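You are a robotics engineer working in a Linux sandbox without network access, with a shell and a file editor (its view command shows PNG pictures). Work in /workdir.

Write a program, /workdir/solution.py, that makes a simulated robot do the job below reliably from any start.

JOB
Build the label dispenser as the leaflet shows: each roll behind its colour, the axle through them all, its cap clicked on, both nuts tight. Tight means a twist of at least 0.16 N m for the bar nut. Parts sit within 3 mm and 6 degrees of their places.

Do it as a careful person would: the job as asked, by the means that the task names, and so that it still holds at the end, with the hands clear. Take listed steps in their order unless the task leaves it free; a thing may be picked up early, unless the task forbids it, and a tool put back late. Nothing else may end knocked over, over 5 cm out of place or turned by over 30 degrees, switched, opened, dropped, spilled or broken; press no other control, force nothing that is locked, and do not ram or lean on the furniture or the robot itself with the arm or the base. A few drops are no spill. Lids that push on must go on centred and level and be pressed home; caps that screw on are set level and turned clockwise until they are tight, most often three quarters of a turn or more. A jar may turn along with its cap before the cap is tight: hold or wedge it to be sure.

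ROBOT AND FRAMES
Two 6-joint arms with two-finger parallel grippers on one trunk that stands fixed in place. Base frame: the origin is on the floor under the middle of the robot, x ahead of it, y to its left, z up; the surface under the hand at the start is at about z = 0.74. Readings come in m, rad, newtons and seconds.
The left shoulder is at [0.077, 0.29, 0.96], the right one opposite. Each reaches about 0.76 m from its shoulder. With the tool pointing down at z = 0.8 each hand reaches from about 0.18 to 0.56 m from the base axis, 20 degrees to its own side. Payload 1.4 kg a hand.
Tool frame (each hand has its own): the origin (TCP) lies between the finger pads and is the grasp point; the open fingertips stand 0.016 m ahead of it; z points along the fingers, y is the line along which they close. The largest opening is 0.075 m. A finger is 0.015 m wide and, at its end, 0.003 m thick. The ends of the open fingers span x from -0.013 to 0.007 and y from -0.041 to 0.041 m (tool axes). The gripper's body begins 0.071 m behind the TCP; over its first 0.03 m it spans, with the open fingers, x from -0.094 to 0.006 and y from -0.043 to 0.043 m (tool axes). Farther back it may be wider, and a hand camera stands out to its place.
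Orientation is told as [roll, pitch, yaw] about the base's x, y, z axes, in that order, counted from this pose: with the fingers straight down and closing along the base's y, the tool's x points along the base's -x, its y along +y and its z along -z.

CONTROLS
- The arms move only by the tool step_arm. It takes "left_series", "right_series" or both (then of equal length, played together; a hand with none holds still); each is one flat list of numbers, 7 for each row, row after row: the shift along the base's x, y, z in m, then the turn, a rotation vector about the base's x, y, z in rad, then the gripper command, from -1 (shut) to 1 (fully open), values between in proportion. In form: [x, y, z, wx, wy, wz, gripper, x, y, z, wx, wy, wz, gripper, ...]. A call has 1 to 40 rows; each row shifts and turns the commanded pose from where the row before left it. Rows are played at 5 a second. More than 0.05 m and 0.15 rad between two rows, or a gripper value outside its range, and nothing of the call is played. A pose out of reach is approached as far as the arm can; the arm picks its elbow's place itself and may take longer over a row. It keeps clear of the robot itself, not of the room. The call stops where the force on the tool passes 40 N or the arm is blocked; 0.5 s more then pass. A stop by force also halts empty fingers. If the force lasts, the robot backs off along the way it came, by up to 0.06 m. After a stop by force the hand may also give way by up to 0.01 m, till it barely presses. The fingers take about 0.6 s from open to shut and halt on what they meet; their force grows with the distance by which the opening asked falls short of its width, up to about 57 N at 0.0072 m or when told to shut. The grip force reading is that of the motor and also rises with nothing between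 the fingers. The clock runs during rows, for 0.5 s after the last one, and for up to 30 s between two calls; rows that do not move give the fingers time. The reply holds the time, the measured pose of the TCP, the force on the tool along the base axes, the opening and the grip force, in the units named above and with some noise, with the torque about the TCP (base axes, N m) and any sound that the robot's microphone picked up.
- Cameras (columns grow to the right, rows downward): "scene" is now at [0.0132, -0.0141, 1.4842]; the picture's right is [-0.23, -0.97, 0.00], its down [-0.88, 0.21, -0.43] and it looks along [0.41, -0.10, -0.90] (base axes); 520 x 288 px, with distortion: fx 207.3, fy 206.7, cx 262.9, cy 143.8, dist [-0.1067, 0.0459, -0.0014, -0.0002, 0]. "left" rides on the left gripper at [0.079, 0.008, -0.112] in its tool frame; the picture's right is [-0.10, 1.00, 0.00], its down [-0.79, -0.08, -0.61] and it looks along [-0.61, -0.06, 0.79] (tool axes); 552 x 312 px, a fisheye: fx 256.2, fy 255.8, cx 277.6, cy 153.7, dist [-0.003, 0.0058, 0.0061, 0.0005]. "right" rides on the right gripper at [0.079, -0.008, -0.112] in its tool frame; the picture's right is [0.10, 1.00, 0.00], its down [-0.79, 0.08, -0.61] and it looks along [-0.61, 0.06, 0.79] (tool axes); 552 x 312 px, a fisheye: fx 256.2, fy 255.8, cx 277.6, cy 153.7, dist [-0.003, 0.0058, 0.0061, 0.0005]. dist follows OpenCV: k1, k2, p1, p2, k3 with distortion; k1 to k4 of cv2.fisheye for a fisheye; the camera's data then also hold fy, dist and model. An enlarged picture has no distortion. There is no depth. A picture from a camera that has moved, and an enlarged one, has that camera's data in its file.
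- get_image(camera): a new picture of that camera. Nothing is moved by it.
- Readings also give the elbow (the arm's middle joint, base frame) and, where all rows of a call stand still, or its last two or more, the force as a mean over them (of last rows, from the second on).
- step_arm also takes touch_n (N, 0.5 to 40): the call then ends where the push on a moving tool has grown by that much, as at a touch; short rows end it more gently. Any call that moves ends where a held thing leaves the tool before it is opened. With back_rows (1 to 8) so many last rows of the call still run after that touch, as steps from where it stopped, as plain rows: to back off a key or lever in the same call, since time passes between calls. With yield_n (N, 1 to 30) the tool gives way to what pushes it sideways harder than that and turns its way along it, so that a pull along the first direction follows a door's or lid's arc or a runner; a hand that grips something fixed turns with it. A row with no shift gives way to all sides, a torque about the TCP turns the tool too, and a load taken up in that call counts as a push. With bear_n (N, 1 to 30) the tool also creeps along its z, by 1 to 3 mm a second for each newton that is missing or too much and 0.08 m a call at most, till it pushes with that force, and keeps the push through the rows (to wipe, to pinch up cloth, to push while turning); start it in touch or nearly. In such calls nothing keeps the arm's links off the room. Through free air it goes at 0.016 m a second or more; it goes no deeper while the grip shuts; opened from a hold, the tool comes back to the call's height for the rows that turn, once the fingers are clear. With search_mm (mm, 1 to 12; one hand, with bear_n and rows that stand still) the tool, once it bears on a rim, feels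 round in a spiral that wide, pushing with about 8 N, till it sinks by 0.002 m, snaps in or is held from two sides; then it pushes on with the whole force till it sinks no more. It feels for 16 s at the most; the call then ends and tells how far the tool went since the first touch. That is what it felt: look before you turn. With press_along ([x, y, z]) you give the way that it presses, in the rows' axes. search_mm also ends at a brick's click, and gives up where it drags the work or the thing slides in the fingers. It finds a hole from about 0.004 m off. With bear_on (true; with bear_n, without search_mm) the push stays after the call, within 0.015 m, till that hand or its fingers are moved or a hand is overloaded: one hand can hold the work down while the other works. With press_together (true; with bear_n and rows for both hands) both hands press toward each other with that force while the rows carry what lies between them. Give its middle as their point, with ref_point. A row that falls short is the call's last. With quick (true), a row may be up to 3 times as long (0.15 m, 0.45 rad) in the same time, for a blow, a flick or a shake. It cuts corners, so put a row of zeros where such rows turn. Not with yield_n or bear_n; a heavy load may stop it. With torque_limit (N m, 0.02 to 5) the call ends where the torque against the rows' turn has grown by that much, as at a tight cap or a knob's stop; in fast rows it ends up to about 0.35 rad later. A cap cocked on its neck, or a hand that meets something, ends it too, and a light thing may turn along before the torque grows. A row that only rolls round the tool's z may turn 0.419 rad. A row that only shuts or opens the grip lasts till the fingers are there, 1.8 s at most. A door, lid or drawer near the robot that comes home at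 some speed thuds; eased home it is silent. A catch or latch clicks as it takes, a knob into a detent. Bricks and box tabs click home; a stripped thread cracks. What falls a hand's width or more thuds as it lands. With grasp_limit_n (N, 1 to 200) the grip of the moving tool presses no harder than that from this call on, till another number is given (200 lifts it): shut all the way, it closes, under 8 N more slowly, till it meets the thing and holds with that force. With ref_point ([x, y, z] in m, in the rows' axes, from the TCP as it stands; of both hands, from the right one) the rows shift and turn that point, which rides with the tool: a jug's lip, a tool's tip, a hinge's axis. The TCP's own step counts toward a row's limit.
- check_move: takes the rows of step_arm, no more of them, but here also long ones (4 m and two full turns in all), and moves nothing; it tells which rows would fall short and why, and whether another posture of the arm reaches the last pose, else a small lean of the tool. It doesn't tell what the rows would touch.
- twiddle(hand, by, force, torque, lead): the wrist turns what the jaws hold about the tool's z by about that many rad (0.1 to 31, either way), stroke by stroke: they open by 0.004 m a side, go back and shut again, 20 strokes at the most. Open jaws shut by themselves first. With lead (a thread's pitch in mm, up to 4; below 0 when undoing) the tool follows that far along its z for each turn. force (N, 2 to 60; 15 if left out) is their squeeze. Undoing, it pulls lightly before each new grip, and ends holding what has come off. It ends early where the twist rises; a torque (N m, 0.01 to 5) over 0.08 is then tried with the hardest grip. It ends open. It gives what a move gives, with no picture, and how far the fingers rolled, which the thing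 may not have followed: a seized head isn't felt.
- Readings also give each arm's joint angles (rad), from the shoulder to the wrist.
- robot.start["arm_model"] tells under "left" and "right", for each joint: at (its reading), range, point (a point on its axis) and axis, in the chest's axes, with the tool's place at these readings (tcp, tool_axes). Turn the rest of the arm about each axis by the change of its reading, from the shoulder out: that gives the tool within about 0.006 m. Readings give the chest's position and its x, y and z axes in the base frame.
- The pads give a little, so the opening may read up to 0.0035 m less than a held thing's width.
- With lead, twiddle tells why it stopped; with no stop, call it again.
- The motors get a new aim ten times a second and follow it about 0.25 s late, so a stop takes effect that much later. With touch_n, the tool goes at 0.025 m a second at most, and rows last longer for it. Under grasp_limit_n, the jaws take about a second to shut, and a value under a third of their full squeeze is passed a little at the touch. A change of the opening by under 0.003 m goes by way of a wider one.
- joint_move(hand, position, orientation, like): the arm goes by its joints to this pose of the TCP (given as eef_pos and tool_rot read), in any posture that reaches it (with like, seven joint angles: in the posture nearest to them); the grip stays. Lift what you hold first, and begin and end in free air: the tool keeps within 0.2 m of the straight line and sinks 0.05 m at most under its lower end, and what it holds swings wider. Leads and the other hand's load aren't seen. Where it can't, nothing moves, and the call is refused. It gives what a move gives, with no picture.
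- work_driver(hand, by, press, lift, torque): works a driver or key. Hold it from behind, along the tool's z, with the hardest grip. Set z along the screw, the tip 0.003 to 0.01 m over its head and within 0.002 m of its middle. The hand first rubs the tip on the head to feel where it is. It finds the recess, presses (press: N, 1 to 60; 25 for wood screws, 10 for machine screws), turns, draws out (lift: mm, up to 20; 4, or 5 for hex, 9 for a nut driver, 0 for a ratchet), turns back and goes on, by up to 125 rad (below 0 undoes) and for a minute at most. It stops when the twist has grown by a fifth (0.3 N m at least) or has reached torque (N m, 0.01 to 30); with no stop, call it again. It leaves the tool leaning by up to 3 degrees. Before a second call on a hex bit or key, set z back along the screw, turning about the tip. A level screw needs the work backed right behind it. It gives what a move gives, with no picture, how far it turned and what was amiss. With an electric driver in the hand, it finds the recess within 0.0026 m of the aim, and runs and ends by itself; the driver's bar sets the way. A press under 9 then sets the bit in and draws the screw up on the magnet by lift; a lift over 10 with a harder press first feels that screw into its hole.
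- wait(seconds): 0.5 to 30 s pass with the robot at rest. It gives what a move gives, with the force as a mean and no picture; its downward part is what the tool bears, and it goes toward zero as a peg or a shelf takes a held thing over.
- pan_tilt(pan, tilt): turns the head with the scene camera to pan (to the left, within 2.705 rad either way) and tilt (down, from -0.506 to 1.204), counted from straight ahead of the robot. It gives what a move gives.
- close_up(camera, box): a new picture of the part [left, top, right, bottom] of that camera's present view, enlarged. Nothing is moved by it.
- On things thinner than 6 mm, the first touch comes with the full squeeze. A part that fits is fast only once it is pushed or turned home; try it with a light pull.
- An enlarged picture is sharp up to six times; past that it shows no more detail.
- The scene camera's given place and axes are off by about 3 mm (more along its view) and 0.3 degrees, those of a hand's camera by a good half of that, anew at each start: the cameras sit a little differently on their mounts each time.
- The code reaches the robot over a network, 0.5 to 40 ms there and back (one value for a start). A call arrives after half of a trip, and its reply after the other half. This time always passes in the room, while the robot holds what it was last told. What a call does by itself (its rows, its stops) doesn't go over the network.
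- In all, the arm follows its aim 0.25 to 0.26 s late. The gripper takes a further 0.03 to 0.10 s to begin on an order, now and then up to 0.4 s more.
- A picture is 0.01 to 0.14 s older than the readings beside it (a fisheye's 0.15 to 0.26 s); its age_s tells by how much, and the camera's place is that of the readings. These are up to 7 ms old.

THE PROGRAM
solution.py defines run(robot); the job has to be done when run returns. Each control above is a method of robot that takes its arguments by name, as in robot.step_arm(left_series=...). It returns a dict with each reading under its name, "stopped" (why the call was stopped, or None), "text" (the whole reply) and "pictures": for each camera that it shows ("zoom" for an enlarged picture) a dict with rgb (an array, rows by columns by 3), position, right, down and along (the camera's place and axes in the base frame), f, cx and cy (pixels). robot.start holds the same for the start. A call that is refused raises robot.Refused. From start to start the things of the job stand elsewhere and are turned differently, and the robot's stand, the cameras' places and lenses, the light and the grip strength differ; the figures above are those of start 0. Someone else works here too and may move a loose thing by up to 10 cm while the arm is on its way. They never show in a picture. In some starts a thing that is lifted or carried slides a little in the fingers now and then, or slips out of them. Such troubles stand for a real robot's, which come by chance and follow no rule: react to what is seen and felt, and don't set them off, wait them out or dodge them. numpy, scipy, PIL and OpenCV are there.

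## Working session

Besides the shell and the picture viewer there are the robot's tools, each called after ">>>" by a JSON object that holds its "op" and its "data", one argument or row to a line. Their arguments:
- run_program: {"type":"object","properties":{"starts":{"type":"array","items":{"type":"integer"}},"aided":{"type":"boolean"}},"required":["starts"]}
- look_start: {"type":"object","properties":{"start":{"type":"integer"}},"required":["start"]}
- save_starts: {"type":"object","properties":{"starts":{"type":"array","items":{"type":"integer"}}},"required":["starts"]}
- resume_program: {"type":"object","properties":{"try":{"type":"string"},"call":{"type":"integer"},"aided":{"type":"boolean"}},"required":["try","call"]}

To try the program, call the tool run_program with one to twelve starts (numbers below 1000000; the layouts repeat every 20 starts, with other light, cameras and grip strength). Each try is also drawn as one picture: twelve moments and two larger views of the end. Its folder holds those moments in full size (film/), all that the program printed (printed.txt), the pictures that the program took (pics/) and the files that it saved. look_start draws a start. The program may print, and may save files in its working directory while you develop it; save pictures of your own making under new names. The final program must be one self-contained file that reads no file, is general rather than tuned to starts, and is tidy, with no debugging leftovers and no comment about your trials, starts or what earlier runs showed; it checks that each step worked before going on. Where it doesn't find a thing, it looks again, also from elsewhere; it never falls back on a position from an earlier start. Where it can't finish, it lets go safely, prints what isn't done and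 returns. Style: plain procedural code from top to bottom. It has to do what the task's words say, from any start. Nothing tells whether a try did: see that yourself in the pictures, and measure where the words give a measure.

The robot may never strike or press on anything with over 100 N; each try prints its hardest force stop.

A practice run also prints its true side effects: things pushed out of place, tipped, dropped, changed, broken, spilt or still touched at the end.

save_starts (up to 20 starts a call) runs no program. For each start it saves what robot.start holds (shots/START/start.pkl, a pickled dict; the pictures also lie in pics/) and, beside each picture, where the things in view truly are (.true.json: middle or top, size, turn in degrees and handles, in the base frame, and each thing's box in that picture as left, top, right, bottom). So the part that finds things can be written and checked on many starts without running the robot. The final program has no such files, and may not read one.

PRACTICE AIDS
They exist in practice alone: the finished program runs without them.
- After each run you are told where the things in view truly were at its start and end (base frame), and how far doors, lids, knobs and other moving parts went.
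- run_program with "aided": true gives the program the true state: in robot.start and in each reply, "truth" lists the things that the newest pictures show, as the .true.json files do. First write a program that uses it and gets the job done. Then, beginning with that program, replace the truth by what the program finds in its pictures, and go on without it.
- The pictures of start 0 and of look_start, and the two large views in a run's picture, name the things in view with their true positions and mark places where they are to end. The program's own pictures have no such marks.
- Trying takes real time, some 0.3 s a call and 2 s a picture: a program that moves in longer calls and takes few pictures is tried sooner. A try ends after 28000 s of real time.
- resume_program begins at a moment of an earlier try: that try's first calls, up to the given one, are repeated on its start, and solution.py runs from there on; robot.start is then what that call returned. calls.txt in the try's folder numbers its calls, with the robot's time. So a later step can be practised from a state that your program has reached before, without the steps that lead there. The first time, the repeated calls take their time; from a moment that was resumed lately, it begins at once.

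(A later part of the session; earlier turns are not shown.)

>>> {"op": "run_program", "data": {
  "starts": [120,121,122,123,124,125,126,127,128,129,130,131]
}}

```text
start 120: the program ran to its end; ended at 1286 s after 1006 calls; force stops 0; side effects: none; picture: runs/032_start120/film.png
truly, at the start (base frame, m): end plate middle [0.307, 0.232, 0.787], turned -90.0 degrees; divider middle [0.307, 0.306, 0.787], turned -90.0 degrees; divider middle [0.307, 0.084, 0.787], turned -90.0 degrees; divider middle [0.307, 0.195, 0.787], turned -90.0 degrees; divider middle [0.307, 0.269, 0.787], turned -90.0 degrees; divider middle [0.307, 0.158, 0.787], turned -90.0 degrees; end plate middle [0.307, 0.121, 0.787], turned -90.0 degrees; red label roll middle [0.282, -0.475, 0.779], turned -51.0 degrees; orange label roll middle [0.397, -0.315, 0.779], turned -51.0 degrees; yellow label roll middle [0.282, -0.395, 0.779], turned -51.0 degrees; green label roll middle [0.282, -0.315, 0.779], turned -51.0 degrees; blue label roll middle [0.397, -0.475, 0.779], turned -51.0 degrees; purple label roll middle [0.397, -0.395, 0.779], turned -51.0 degrees; axle middle [0.417, -0.104, 0.768], turned -19.0 degrees; guide bar middle [0.469, -0.1, 0.765], turned -90.0 degrees; axle cap middle [0.412, 0.089, 0.759], turned -138.0 degrees
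truly, at the end (base frame, m): end plate middle [0.333, 0.002, 0.793], turned -90.0 degrees; divider middle [0.333, -0.031, 0.793], turned -90.0 degrees; divider middle [0.333, -0.168, 0.793], turned -90.0 degrees; divider middle [0.333, -0.099, 0.793], turned -90.0 degrees; divider middle [0.333, -0.065, 0.793], turned -90.0 degrees; divider middle [0.333, -0.133, 0.793], turned -90.0 degrees; end plate middle [0.333, -0.201, 0.793], turned -90.0 degrees; red label roll middle [0.333, -0.015, 0.801], turned 180.0 degrees; orange label roll middle [0.333, -0.048, 0.801], turned 0.0 degrees; yellow label roll middle [0.333, -0.083, 0.801], turned 0.0 degrees; green label roll middle [0.333, -0.117, 0.801], turned 0.0 degrees; blue label roll middle [0.332, -0.15, 0.801], turned 0.0 degrees; purple label roll middle [0.332, -0.183, 0.801], turned 0.0 degrees; axle middle [0.333, -0.103, 0.8], turned 180.0 degrees; guide bar middle [0.281, -0.1, 0.779], turned -90.0 degrees; axle cap middle [0.333, 0.016, 0.8], turned 0.0 degrees
The dispenser is built.

start 121: the program ran to its end; ended at 24 s after 51 calls; force stops 0; side effects: none; picture: runs/032_start121/film.png
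truly, at the start (base frame, m): end plate middle [0.307, 0.232, 0.787], turned -90.0 degrees; divider middle [0.307, 0.306, 0.787], turned -90.0 degrees; divider middle [0.307, 0.084, 0.787], turned -90.0 degrees; divider middle [0.307, 0.195, 0.787], turned -90.0 degrees; divider middle [0.307, 0.269, 0.787], turned -90.0 degrees; divider middle [0.307, 0.158, 0.787], turned -90.0 degrees; end plate middle [0.307, 0.121, 0.787], turned -90.0 degrees; red label roll middle [0.282, -0.475, 0.779], turned -51.0 degrees; orange label roll middle [0.397, -0.315, 0.779], turned -51.0 degrees; yellow label roll middle [0.282, -0.395, 0.779], turned -51.0 degrees; green label roll middle [0.282, -0.315, 0.779], turned -51.0 degrees; blue label roll middle [0.397, -0.475, 0.779], turned -51.0 degrees; purple label roll middle [0.397, -0.395, 0.779], turned -51.0 degrees; axle middle [0.417, -0.104, 0.768], turned -19.0 degrees; guide bar middle [0.469, -0.1, 0.765], turned -90.0 degrees; axle cap middle [0.442, 0.157, 0.759], turned -110.0 degrees
truly, at the end (base frame, m): end plate middle [0.307, 0.232, 0.787], turned -90.0 degrees; divider middle [0.307, 0.306, 0.787], turned -90.0 degrees; divider middle [0.307, 0.084, 0.787], turned -90.0 degrees; divider middle [0.307, 0.195, 0.787], turned -90.0 degrees; divider middle [0.307, 0.269, 0.787], turned -90.0 degrees; divider middle [0.307, 0.158, 0.787], turned -90.0 degrees; end plate middle [0.307, 0.121, 0.787], turned -90.0 degrees; red label roll middle [0.282, -0.475, 0.779], turned -51.0 degrees; orange label roll middle [0.397, -0.315, 0.779], turned -51.0 degrees; yellow label roll middle [0.282, -0.395, 0.779], turned -51.0 degrees; green label roll middle [0.282, -0.315, 0.779], turned -51.0 degrees; blue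 label roll middle [0.397, -0.475, 0.779], turned -51.0 degrees; purple label roll middle [0.397, -0.395, 0.779], turned -51.0 degrees; axle middle [0.417, -0.104, 0.768], turned -19.0 degrees; guide bar middle [0.469, -0.1, 0.765], turned -90.0 degrees; axle cap middle [0.442, 0.157, 0.759], turned -110.0 degrees
Giving up: the base is not to be seen.
Not done: the whole job.

start 122: the program ran to its end; ended at 1168 s after 908 calls; force stops 0; side effects: none; picture: runs/032_start122/film.png
truly, at the start (base frame, m): end plate middle [0.307, 0.282, 0.787], turned -90.0 degrees; divider middle [0.307, 0.356, 0.787], turned -90.0 degrees; divider middle [0.307, 0.134, 0.787], turned -90.0 degrees; divider middle [0.307, 0.245, 0.787], turned -90.0 degrees; divider middle [0.307, 0.319, 0.787], turned -90.0 degrees; divider middle [0.307, 0.208, 0.787], turned -90.0 degrees; end plate middle [0.307, 0.171, 0.787], turned -90.0 degrees; red label roll middle [0.282, -0.425, 0.779], turned -51.0 degrees; orange label roll middle [0.397, -0.265, 0.779], turned -51.0 degrees; yellow label roll middle [0.282, -0.345, 0.779], turned -51.0 degrees; green label roll middle [0.282, -0.265, 0.779], turned -51.0 degrees; blue label roll middle [0.397, -0.425, 0.779], turned -51.0 degrees; purple label roll middle [0.397, -0.345, 0.779], turned -51.0 degrees; axle middle [0.417, -0.054, 0.768], turned -19.0 degrees; guide bar middle [0.469, -0.05, 0.765], turned -90.0 degrees; axle cap middle [0.451, 0.154, 0.759], turned 100.0 degrees
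truly, at the end (base frame, m): end plate middle [0.333, 0.052, 0.793], turned -90.0 degrees; divider middle [0.333, 0.018, 0.793], turned -90.0 degrees; divider middle [0.332, -0.118, 0.793], turned -90.0 degrees; divider middle [0.333, -0.05, 0.793], turned -90.0 degrees; divider middle [0.333, -0.016, 0.793], turned -90.0 degrees; divider middle [0.333, -0.085, 0.793], turned -90.0 degrees; end plate middle [0.332, -0.152, 0.793], turned -90.0 degrees; red label roll middle [0.333, 0.034, 0.801], turned 0.0 degrees; orange label roll middle [0.332, 0.002, 0.801], turned 0.0 degrees; yellow label roll middle [0.332, -0.033, 0.801], turned 0.0 degrees; green label roll middle [0.332, -0.068, 0.801], turned 0.0 degrees; blue label roll middle [0.332, -0.101, 0.801], turned 0.0 degrees; purple label roll middle [0.332, -0.134, 0.801], turned 0.0 degrees; axle middle [0.333, -0.054, 0.8], turned 179.0 degrees; guide bar middle [0.281, -0.049, 0.779], turned -90.0 degrees; axle cap middle [0.333, 0.065, 0.8], turned 0.0 degrees
The dispenser is built.

start 123: the program ran to its end; ended at 1401 s after 1113 calls; force stops 0; side effects: none; picture: runs/032_start123/film.png
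truly, at the start (base frame, m): end plate middle [0.307, 0.332, 0.787], turned -90.0 degrees; divider middle [0.307, 0.406, 0.787], turned -90.0 degrees; divider middle [0.307, 0.184, 0.787], turned -90.0 degrees; divider middle [0.307, 0.295, 0.787], turned -90.0 degrees; divider middle [0.307, 0.369, 0.787], turned -90.0 degrees; divider middle [0.307, 0.258, 0.787], turned -90.0 degrees; end plate middle [0.307, 0.221, 0.787], turned -90.0 degrees; red label roll middle [0.282, -0.375, 0.779], turned -51.0 degrees; orange label roll middle [0.397, -0.215, 0.779], turned -51.0 degrees; yellow label roll middle [0.282, -0.295, 0.779], turned -51.0 degrees; green label roll middle [0.282, -0.215, 0.779], turned -51.0 degrees; blue label roll middle [0.397, -0.375, 0.779], turned -51.0 degrees; purple label roll middle [0.397, -0.295, 0.779], turned -51.0 degrees; axle middle [0.417, -0.004, 0.768], turned -19.0 degrees; guide bar middle [0.469, 0.0, 0.765], turned -90.0 degrees; axle cap middle [0.432, 0.16, 0.759], turned 33.0 degrees
truly, at the end (base frame, m): end plate middle [0.333, 0.102, 0.793], turned -90.0 degrees; divider middle [0.333, 0.068, 0.793], turned -90.0 degrees; divider middle [0.332, -0.068, 0.793], turned -90.0 degrees; divider middle [0.333, 0.0, 0.793], turned -90.0 degrees; divider middle [0.333, 0.034, 0.793], turned -90.0 degrees; divider middle [0.332, -0.034, 0.793], turned -90.0 degrees; end plate middle [0.332, -0.101, 0.793], turned -90.0 degrees; red label roll middle [0.333, 0.085, 0.801], turned 0.0 degrees; orange label roll middle [0.332, 0.051, 0.801], turned 0.0 degrees; yellow label roll middle [0.332, 0.016, 0.801], turned 0.0 degrees; green label roll middle [0.332, -0.017, 0.801], turned 0.0 degrees; blue label roll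 middle [0.332, -0.051, 0.801], turned 0.0 degrees; purple label roll middle [0.332, -0.083, 0.801], turned 0.0 degrees; axle middle [0.333, -0.003, 0.8], turned 179.0 degrees; guide bar middle [0.281, 0.0, 0.779], turned -90.0 degrees; axle cap middle [0.333, 0.116, 0.8], turned 180.0 degrees
The dispenser is built.

start 124: the program ran to its end; ended at 1243 s after 1028 calls; force stops 0; side effects: none; picture: runs/032_start124/film.png
truly, at the start (base frame, m): end plate middle [0.407, 0.332, 0.787], turned -90.0 degrees; divider middle [0.407, 0.406, 0.787], turned -90.0 degrees; divider middle [0.407, 0.184, 0.787], turned -90.0 degrees; divider middle [0.407, 0.295, 0.787], turned -90.0 degrees; divider middle [0.407, 0.369, 0.787], turned -90.0 degrees; divider middle [0.407, 0.258, 0.787], turned -90.0 degrees; end plate middle [0.407, 0.221, 0.787], turned -90.0 degrees; red label roll middle [0.382, -0.375, 0.779], turned -51.0 degrees; orange label roll middle [0.497, -0.215, 0.779], turned -51.0 degrees; yellow label roll middle [0.382, -0.295, 0.779], turned -51.0 degrees; green label roll middle [0.382, -0.215, 0.779], turned -51.0 degrees; blue label roll middle [0.497, -0.375, 0.779], turned -51.0 degrees; purple label roll middle [0.497, -0.295, 0.779], turned -51.0 degrees; axle middle [0.517, -0.004, 0.768], turned -19.0 degrees; guide bar middle [0.569, 0.0, 0.765], turned -90.0 degrees; axle cap middle [0.532, 0.22, 0.759], turned -90.0 degrees
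truly, at the end (base frame, m): end plate middle [0.433, 0.103, 0.793], turned -90.0 degrees; divider middle [0.433, 0.068, 0.793], turned -90.0 degrees; divider middle [0.433, -0.068, 0.793], turned -90.0 degrees; divider middle [0.433, 0.0, 0.793], turned -90.0 degrees; divider middle [0.433, 0.032, 0.793], turned -90.0 degrees; divider middle [0.433, -0.034, 0.793], turned -90.0 degrees; end plate middle [0.433, -0.101, 0.793], turned -90.0 degrees; red label roll middle [0.433, 0.085, 0.801], turned 0.0 degrees; orange label roll middle [0.433, 0.05, 0.801], turned 0.0 degrees; yellow label roll middle [0.432, 0.016, 0.801], turned 0.0 degrees; green label roll middle [0.432, -0.017, 0.801], turned 0.0 degrees; blue label roll middle [0.432, -0.052, 0.801], turned 0.0 degrees; purple label roll middle [0.432, -0.084, 0.801], turned 180.0 degrees; axle middle [0.433, -0.003, 0.8], turned -179.0 degrees; guide bar middle [0.381, 0.001, 0.779], turned -90.0 degrees; axle cap middle [0.433, 0.116, 0.8], turned 0.0 degrees
The dispenser is built.

start 125: the program ran to its end; ended at 1298 s after 1008 calls; force stops 0; side effects: none; picture: runs/032_start125/film.png
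truly, at the start (base frame, m): end plate middle [0.357, 0.282, 0.787], turned -90.0 degrees; divider middle [0.357, 0.356, 0.787], turned -90.0 degrees; divider middle [0.357, 0.134, 0.787], turned -90.0 degrees; divider middle [0.357, 0.245, 0.787], turned -90.0 degrees; divider middle [0.357, 0.319, 0.787], turned -90.0 degrees; divider middle [0.357, 0.208, 0.787], turned -90.0 degrees; end plate middle [0.357, 0.171, 0.787], turned -90.0 degrees; red label roll middle [0.332, -0.425, 0.779], turned -51.0 degrees; orange label roll middle [0.447, -0.265, 0.779], turned -51.0 degrees; yellow label roll middle [0.332, -0.345, 0.779], turned -51.0 degrees; green label roll middle [0.332, -0.265, 0.779], turned -51.0 degrees; blue label roll middle [0.447, -0.425, 0.779], turned -51.0 degrees; purple label roll middle [0.447, -0.345, 0.779], turned -51.0 degrees; axle middle [0.467, -0.054, 0.768], turned -19.0 degrees; guide bar middle [0.519, -0.05, 0.765], turned -90.0 degrees; axle cap middle [0.485, 0.129, 0.759], turned -104.0 degrees
truly, at the end (base frame, m): end plate middle [0.383, 0.052, 0.793], turned -90.0 degrees; divider middle [0.383, 0.018, 0.793], turned -90.0 degrees; divider middle [0.382, -0.118, 0.793], turned -90.0 degrees; divider middle [0.383, -0.05, 0.793], turned -90.0 degrees; divider middle [0.383, -0.016, 0.793], turned -90.0 degrees; divider middle [0.383, -0.083, 0.793], turned -90.0 degrees; end plate middle [0.382, -0.15, 0.793], turned -90.0 degrees; red label roll middle [0.383, 0.034, 0.801], turned 0.0 degrees; orange label roll middle [0.383, -0.001, 0.801], turned 0.0 degrees; yellow label roll middle [0.383, -0.033, 0.801], turned 0.0 degrees; green label roll middle [0.382, -0.067, 0.801], turned 0.0 degrees; blue label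 roll middle [0.382, -0.1, 0.801], turned 0.0 degrees; purple label roll middle [0.382, -0.134, 0.801], turned 0.0 degrees; axle middle [0.383, -0.053, 0.8], turned 176.0 degrees; guide bar middle [0.331, -0.049, 0.779], turned -90.0 degrees; axle cap middle [0.384, 0.066, 0.8], turned -179.0 degrees
The dispenser is built.

start 126: the program ran to its end; ended at 1272 s after 1021 calls; force stops 0; side effects: none; picture: runs/032_start126/film.png
truly, at the start (base frame, m): end plate middle [0.407, 0.232, 0.787], turned -90.0 degrees; divider middle [0.407, 0.306, 0.787], turned -90.0 degrees; divider middle [0.407, 0.084, 0.787], turned -90.0 degrees; divider middle [0.407, 0.195, 0.787], turned -90.0 degrees; divider middle [0.407, 0.269, 0.787], turned -90.0 degrees; divider middle [0.407, 0.158, 0.787], turned -90.0 degrees; end plate middle [0.407, 0.121, 0.787], turned -90.0 degrees; red label roll middle [0.382, -0.475, 0.779], turned -51.0 degrees; orange label roll middle [0.497, -0.315, 0.779], turned -51.0 degrees; yellow label roll middle [0.382, -0.395, 0.779], turned -51.0 degrees; green label roll middle [0.382, -0.315, 0.779], turned -51.0 degrees; blue label roll middle [0.497, -0.475, 0.779], turned -51.0 degrees; purple label roll middle [0.497, -0.395, 0.779], turned -51.0 degrees; axle middle [0.517, -0.104, 0.768], turned -19.0 degrees; guide bar middle [0.569, -0.1, 0.765], turned -90.0 degrees; axle cap middle [0.532, 0.099, 0.759], turned 139.0 degrees
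truly, at the end (base frame, m): end plate middle [0.433, 0.003, 0.793], turned -90.0 degrees; divider middle [0.433, -0.032, 0.793], turned -90.0 degrees; divider middle [0.433, -0.168, 0.793], turned -90.0 degrees; divider middle [0.433, -0.1, 0.793], turned -90.0 degrees; divider middle [0.433, -0.066, 0.793], turned -90.0 degrees; divider middle [0.433, -0.134, 0.793], turned -90.0 degrees; end plate middle [0.433, -0.202, 0.793], turned -90.0 degrees; red label roll middle [0.433, -0.016, 0.801], turned 0.0 degrees; orange label roll middle [0.433, -0.049, 0.801], turned 0.0 degrees; yellow label roll middle [0.433, -0.083, 0.801], turned 0.0 degrees; green label roll middle [0.433, -0.117, 0.801], turned 0.0 degrees; blue label roll middle [0.433, -0.151, 0.801], turned 0.0 degrees; purple label roll middle [0.433, -0.184, 0.801], turned 0.0 degrees; axle middle [0.433, -0.103, 0.8], turned 180.0 degrees; guide bar middle [0.381, -0.099, 0.779], turned -90.0 degrees; axle cap middle [0.433, 0.016, 0.8], turned 0.0 degrees
Trying again: the axle is not seen between the fingers.
The dispenser is built.

start 127: the program ran to its end; ended at 1298 s after 1045 calls; force stops 0; side effects: none; picture: runs/032_start127/film.png
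truly, at the start (base frame, m): end plate middle [0.357, 0.232, 0.787], turned -90.0 degrees; divider middle [0.357, 0.306, 0.787], turned -90.0 degrees; divider middle [0.357, 0.084, 0.787], turned -90.0 degrees; divider middle [0.357, 0.195, 0.787], turned -90.0 degrees; divider middle [0.357, 0.269, 0.787], turned -90.0 degrees; divider middle [0.357, 0.158, 0.787], turned -90.0 degrees; end plate middle [0.357, 0.121, 0.787], turned -90.0 degrees; red label roll middle [0.332, -0.475, 0.779], turned -51.0 degrees; orange label roll middle [0.447, -0.315, 0.779], turned -51.0 degrees; yellow label roll middle [0.332, -0.395, 0.779], turned -51.0 degrees; green label roll middle [0.332, -0.315, 0.779], turned -51.0 degrees; blue label roll middle [0.447, -0.475, 0.779], turned -51.0 degrees; purple label roll middle [0.447, -0.395, 0.779], turned -51.0 degrees; axle middle [0.467, -0.104, 0.768], turned -19.0 degrees; guide bar middle [0.519, -0.1, 0.765], turned -90.0 degrees; axle cap middle [0.5, 0.076, 0.759], turned -97.0 degrees
truly, at the end (base frame, m): end plate middle [0.384, 0.003, 0.793], turned -91.0 degrees; divider middle [0.383, -0.031, 0.793], turned -90.0 degrees; divider middle [0.383, -0.168, 0.793], turned -90.0 degrees; divider middle [0.383, -0.099, 0.793], turned -90.0 degrees; divider middle [0.383, -0.065, 0.793], turned -90.0 degrees; divider middle [0.383, -0.133, 0.793], turned -90.0 degrees; end plate middle [0.383, -0.201, 0.793], turned -90.0 degrees; red label roll middle [0.383, -0.016, 0.801], turned 0.0 degrees; orange label roll middle [0.383, -0.049, 0.801], turned 0.0 degrees; yellow label roll middle [0.383, -0.083, 0.801], turned 0.0 degrees; green label roll middle [0.383, -0.117, 0.801], turned 0.0 degrees; blue label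 roll middle [0.383, -0.15, 0.801], turned 0.0 degrees; purple label roll middle [0.382, -0.184, 0.801], turned 0.0 degrees; axle middle [0.383, -0.104, 0.8], turned -1.0 degrees; guide bar middle [0.331, -0.099, 0.779], turned -90.0 degrees; axle cap middle [0.384, 0.015, 0.8], turned 180.0 degrees
Trying again: the nut 1 needs another grip.
Trying again: the roll 4 does not sit right.
The dispenser is built.

start 128: the program ran to its end; ended at 1676 s after 1398 calls; force stops 0; side effects: none; picture: runs/032_start128/film.png
truly, at the start (base frame, m): end plate middle [0.357, 0.182, 0.787], turned -90.0 degrees; divider middle [0.357, 0.256, 0.787], turned -90.0 degrees; divider middle [0.357, 0.034, 0.787], turned -90.0 degrees; divider middle [0.357, 0.145, 0.787], turned -90.0 degrees; divider middle [0.357, 0.219, 0.787], turned -90.0 degrees; divider middle [0.357, 0.108, 0.787], turned -90.0 degrees; end plate middle [0.357, 0.071, 0.787], turned -90.0 degrees; red label roll middle [0.332, -0.525, 0.779], turned -51.0 degrees; orange label roll middle [0.447, -0.365, 0.779], turned -51.0 degrees; yellow label roll middle [0.332, -0.445, 0.779], turned -51.0 degrees; green label roll middle [0.332, -0.365, 0.779], turned -51.0 degrees; blue label roll middle [0.447, -0.525, 0.779], turned -51.0 degrees; purple label roll middle [0.447, -0.445, 0.779], turned -51.0 degrees; axle middle [0.467, -0.154, 0.768], turned -19.0 degrees; guide bar middle [0.519, -0.15, 0.765], turned -90.0 degrees; axle cap middle [0.482, 0.07, 0.759], turned -90.0 degrees
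truly, at the end (base frame, m): end plate middle [0.384, -0.047, 0.793], turned -90.0 degrees; divider middle [0.384, -0.081, 0.793], turned -90.0 degrees; divider middle [0.383, -0.218, 0.793], turned -90.0 degrees; divider middle [0.383, -0.149, 0.793], turned -90.0 degrees; divider middle [0.384, -0.116, 0.793], turned -90.0 degrees; divider middle [0.383, -0.183, 0.793], turned -90.0 degrees; end plate middle [0.383, -0.252, 0.793], turned -90.0 degrees; red label roll middle [0.383, -0.067, 0.801], turned 0.0 degrees; orange label roll middle [0.383, -0.098, 0.801], turned 0.0 degrees; yellow label roll middle [0.383, -0.133, 0.801], turned 0.0 degrees; green label roll middle [0.383, -0.166, 0.801], turned 0.0 degrees; blue label roll middle [0.383, -0.202, 0.801], turned 0.0 degrees; purple label roll middle [0.383, -0.234, 0.801], turned 0.0 degrees; axle middle [0.383, -0.154, 0.8], turned 180.0 degrees; guide bar middle [0.332, -0.15, 0.779], turned -90.0 degrees; axle cap middle [0.384, -0.035, 0.8], turned 0.0 degrees
Trying again: the nut 1 slipped out of the right hand.
Trying again: the roll 5 does not sit right.
Trying again: the roll 5 does not sit right.
Trying again: the roll 5 does not sit right.
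Trying again: the axle is not seen between the fingers.
Trying again: the cap is not where it was.
The dispenser is built.

start 129: the program ran to its end; ended at 1208 s after 998 calls; force stops 0; side effects: none; picture: runs/032_start129/film.png
truly, at the start (base frame, m): end plate middle [0.357, 0.332, 0.787], turned -90.0 degrees; divider middle [0.357, 0.406, 0.787], turned -90.0 degrees; divider middle [0.357, 0.184, 0.787], turned -90.0 degrees; divider middle [0.357, 0.295, 0.787], turned -90.0 degrees; divider middle [0.357, 0.369, 0.787], turned -90.0 degrees; divider middle [0.357, 0.258, 0.787], turned -90.0 degrees; end plate middle [0.357, 0.221, 0.787], turned -90.0 degrees; red label roll middle [0.332, -0.375, 0.779], turned -51.0 degrees; orange label roll middle [0.447, -0.215, 0.779], turned -51.0 degrees; yellow label roll middle [0.332, -0.295, 0.779], turned -51.0 degrees; green label roll middle [0.332, -0.215, 0.779], turned -51.0 degrees; blue label roll middle [0.447, -0.375, 0.779], turned -51.0 degrees; purple label roll middle [0.447, -0.295, 0.779], turned -51.0 degrees; axle middle [0.467, -0.004, 0.768], turned -19.0 degrees; guide bar middle [0.519, 0.0, 0.765], turned -90.0 degrees; axle cap middle [0.48, 0.161, 0.759], turned 180.0 degrees
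truly, at the end (base frame, m): end plate middle [0.382, 0.103, 0.793], turned -90.0 degrees; divider middle [0.382, 0.069, 0.793], turned -90.0 degrees; divider middle [0.382, -0.067, 0.793], turned -90.0 degrees; divider middle [0.382, 0.001, 0.793], turned -90.0 degrees; divider middle [0.382, 0.035, 0.793], turned -90.0 degrees; divider middle [0.382, -0.033, 0.793], turned -90.0 degrees; end plate middle [0.382, -0.099, 0.793], turned -90.0 degrees; red label roll middle [0.382, 0.087, 0.801], turned 0.0 degrees; orange label roll middle [0.382, 0.052, 0.801], turned 0.0 degrees; yellow label roll middle [0.382, 0.018, 0.801], turned 0.0 degrees; green label roll middle [0.382, -0.015, 0.801], turned 0.0 degrees; blue label roll middle [0.382, -0.049, 0.801], turned 0.0 degrees; purple label roll middle [0.382, -0.082, 0.801], turned 0.0 degrees; axle middle [0.382, -0.001, 0.8], turned -2.0 degrees; guide bar middle [0.33, 0.002, 0.779], turned -90.0 degrees; axle cap middle [0.383, 0.118, 0.8], turned 179.0 degrees
The dispenser is built.

start 130: the program ran to its end; ended at 1203 s after 958 calls; force stops 0; side effects: none; picture: runs/032_start130/film.png
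truly, at the start (base frame, m): end plate middle [0.307, 0.332, 0.787], turned -90.0 degrees; divider middle [0.307, 0.406, 0.787], turned -90.0 degrees; divider middle [0.307, 0.184, 0.787], turned -90.0 degrees; divider middle [0.307, 0.295, 0.787], turned -90.0 degrees; divider middle [0.307, 0.369, 0.787], turned -90.0 degrees; divider middle [0.307, 0.258, 0.787], turned -90.0 degrees; end plate middle [0.307, 0.221, 0.787], turned -90.0 degrees; red label roll middle [0.282, -0.375, 0.779], turned -51.0 degrees; orange label roll middle [0.397, -0.215, 0.779], turned -51.0 degrees; yellow label roll middle [0.282, -0.295, 0.779], turned -51.0 degrees; green label roll middle [0.282, -0.215, 0.779], turned -51.0 degrees; blue label roll middle [0.397, -0.375, 0.779], turned -51.0 degrees; purple label roll middle [0.397, -0.295, 0.779], turned -51.0 degrees; axle middle [0.417, -0.004, 0.768], turned -19.0 degrees; guide bar middle [0.469, 0.0, 0.765], turned -90.0 degrees; axle cap middle [0.444, 0.275, 0.759], turned -169.0 degrees
truly, at the end (base frame, m): end plate middle [0.333, 0.103, 0.793], turned -91.0 degrees; divider middle [0.333, 0.068, 0.793], turned -90.0 degrees; divider middle [0.331, -0.067, 0.793], turned -90.0 degrees; divider middle [0.332, 0.001, 0.793], turned -90.0 degrees; divider middle [0.332, 0.035, 0.793], turned -90.0 degrees; divider middle [0.332, -0.033, 0.793], turned -90.0 degrees; end plate middle [0.331, -0.1, 0.793], turned -90.0 degrees; red label roll middle [0.332, 0.086, 0.801], turned 0.0 degrees; orange label roll middle [0.332, 0.051, 0.801], turned 0.0 degrees; yellow label roll middle [0.332, 0.018, 0.801], turned 0.0 degrees; green label roll middle [0.332, -0.017, 0.801], turned 0.0 degrees; blue label roll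 middle [0.332, -0.051, 0.801], turned 0.0 degrees; purple label roll middle [0.332, -0.083, 0.801], turned 0.0 degrees; axle middle [0.332, -0.002, 0.8], turned 180.0 degrees; guide bar middle [0.281, 0.001, 0.779], turned -90.0 degrees; axle cap middle [0.333, 0.117, 0.8], turned 0.0 degrees
The dispenser is built.

start 131: the program ran to its end; ended at 43 s after 31 calls; force stops 0; side effects: none; picture: runs/032_start131/film.png
truly, at the start (base frame, m): end plate middle [0.307, 0.182, 0.787], turned -90.0 degrees; divider middle [0.307, 0.256, 0.787], turned -90.0 degrees; divider middle [0.307, 0.034, 0.787], turned -90.0 degrees; divider middle [0.307, 0.145, 0.787], turned -90.0 degrees; divider middle [0.307, 0.219, 0.787], turned -90.0 degrees; divider middle [0.307, 0.108, 0.787], turned -90.0 degrees; end plate middle [0.307, 0.071, 0.787], turned -90.0 degrees; red label roll middle [0.282, -0.525, 0.779], turned -51.0 degrees; orange label roll middle [0.397, -0.365, 0.779], turned -51.0 degrees; yellow label roll middle [0.282, -0.445, 0.779], turned -51.0 degrees; green label roll middle [0.282, -0.365, 0.779], turned -51.0 degrees; blue label roll middle [0.397, -0.525, 0.779], turned -51.0 degrees; purple label roll middle [0.397, -0.445, 0.779], turned -51.0 degrees; axle middle [0.417, -0.154, 0.768], turned -19.0 degrees; guide bar middle [0.469, -0.15, 0.765], turned -90.0 degrees; axle cap middle [0.421, 0.002, 0.759], turned -1.0 degrees
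truly, at the end (base frame, m): end plate middle [0.307, 0.182, 0.787], turned -90.0 degrees; divider middle [0.307, 0.256, 0.787], turned -90.0 degrees; divider middle [0.307, 0.034, 0.787], turned -90.0 degrees; divider middle [0.307, 0.145, 0.787], turned -90.0 degrees; divider middle [0.307, 0.219, 0.787], turned -90.0 degrees; divider middle [0.307, 0.108, 0.787], turned -90.0 degrees; end plate middle [0.307, 0.071, 0.787], turned -90.0 degrees; red label roll middle [0.282, -0.525, 0.779], turned -51.0 degrees; orange label roll middle [0.397, -0.365, 0.779], turned -51.0 degrees; yellow label roll middle [0.282, -0.445, 0.779], turned -51.0 degrees; green label roll middle [0.282, -0.365, 0.779], turned -51.0 degrees; blue label roll middle [0.397, -0.525, 0.779], turned -51.0 degrees; purple label roll middle [0.397, -0.445, 0.779], turned -51.0 degrees; axle middle [0.417, -0.154, 0.768], turned -19.0 degrees; guide bar middle [0.469, -0.15, 0.765], turned -90.0 degrees; axle cap middle [0.421, 0.002, 0.759], turned -1.0 degrees
Giving up: the left camera does not find the base.
Not done: the whole job.
```

```bash
cd /workdir; ls runs/032_start121/pics | head -30 | tr '\n' ' '; echo; ls runs/032_start131/pics | grep png | tr '\n' ' '; echo; cut -c1-150 runs/032_start131/calls.txt | head -34
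```

```text
000_left.json 000_left.png 000_right.json 000_right.png 000_scene.json 000_scene.png 004_zoom.json 004_zoom.png 005_zoom.json 005_zoom.png 006_zoom.json 006_zoom.png 007_zoom.json 007_zoom.png 008_zoom.json 008_zoom.png 009_zoom.json 009_zoom.png 010_zoom.json 010_zoom.png 011_zoom.json 011_zoom.png 012_zoom.json 012_zoom.png 015_scene.json 015_scene.png 016_zoom.json 016_zoom.png 017_zoom.json 017_zoom.png 
000_left.png 000_right.png 000_scene.png 004_zoom.png 005_zoom.png 006_zoom.png 007_zoom.png 008_zoom.png 009_zoom.png 010_zoom.png 011_zoom.png 012_zoom.png 013_zoom.png 014_zoom.png 015_zoom.png 016_zoom.png 017_zoom.png 018_zoom.png 019_zoom.png 022_zoom.png 024_zoom.png 027_zoom.png 029_zoom.png 031_zoom.png 034_zoom.png 
1 2.5 s step_arm
2 5.9 s step_arm
3 5.9 s close_up
4 5.9 s close_up
5 5.9 s close_up
6 5.9 s close_up
7 5.9 s close_up
8 5.9 s close_up
9 5.9 s close_up
10 5.9 s close_up
11 5.9 s close_up
12 6.0 s close_up
13 6.0 s close_up
14 6.0 s close_up
15 6.0 s close_up
16 6.0 s close_up
17 6.0 s close_up
18 6.0 s close_up
19 26.3 s step_arm
20 26.3 s close_up
21 29.9 s step_arm
22 29.9 s close_up
23 31.9 s step_arm
24 31.9 s close_up
25 35.2 s step_arm
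26 35.2 s close_up
27 36.6 s step_arm
28 36.6 s close_up
29 38.3 s step_arm
30 38.3 s close_up
31 42.9 s step_arm
```

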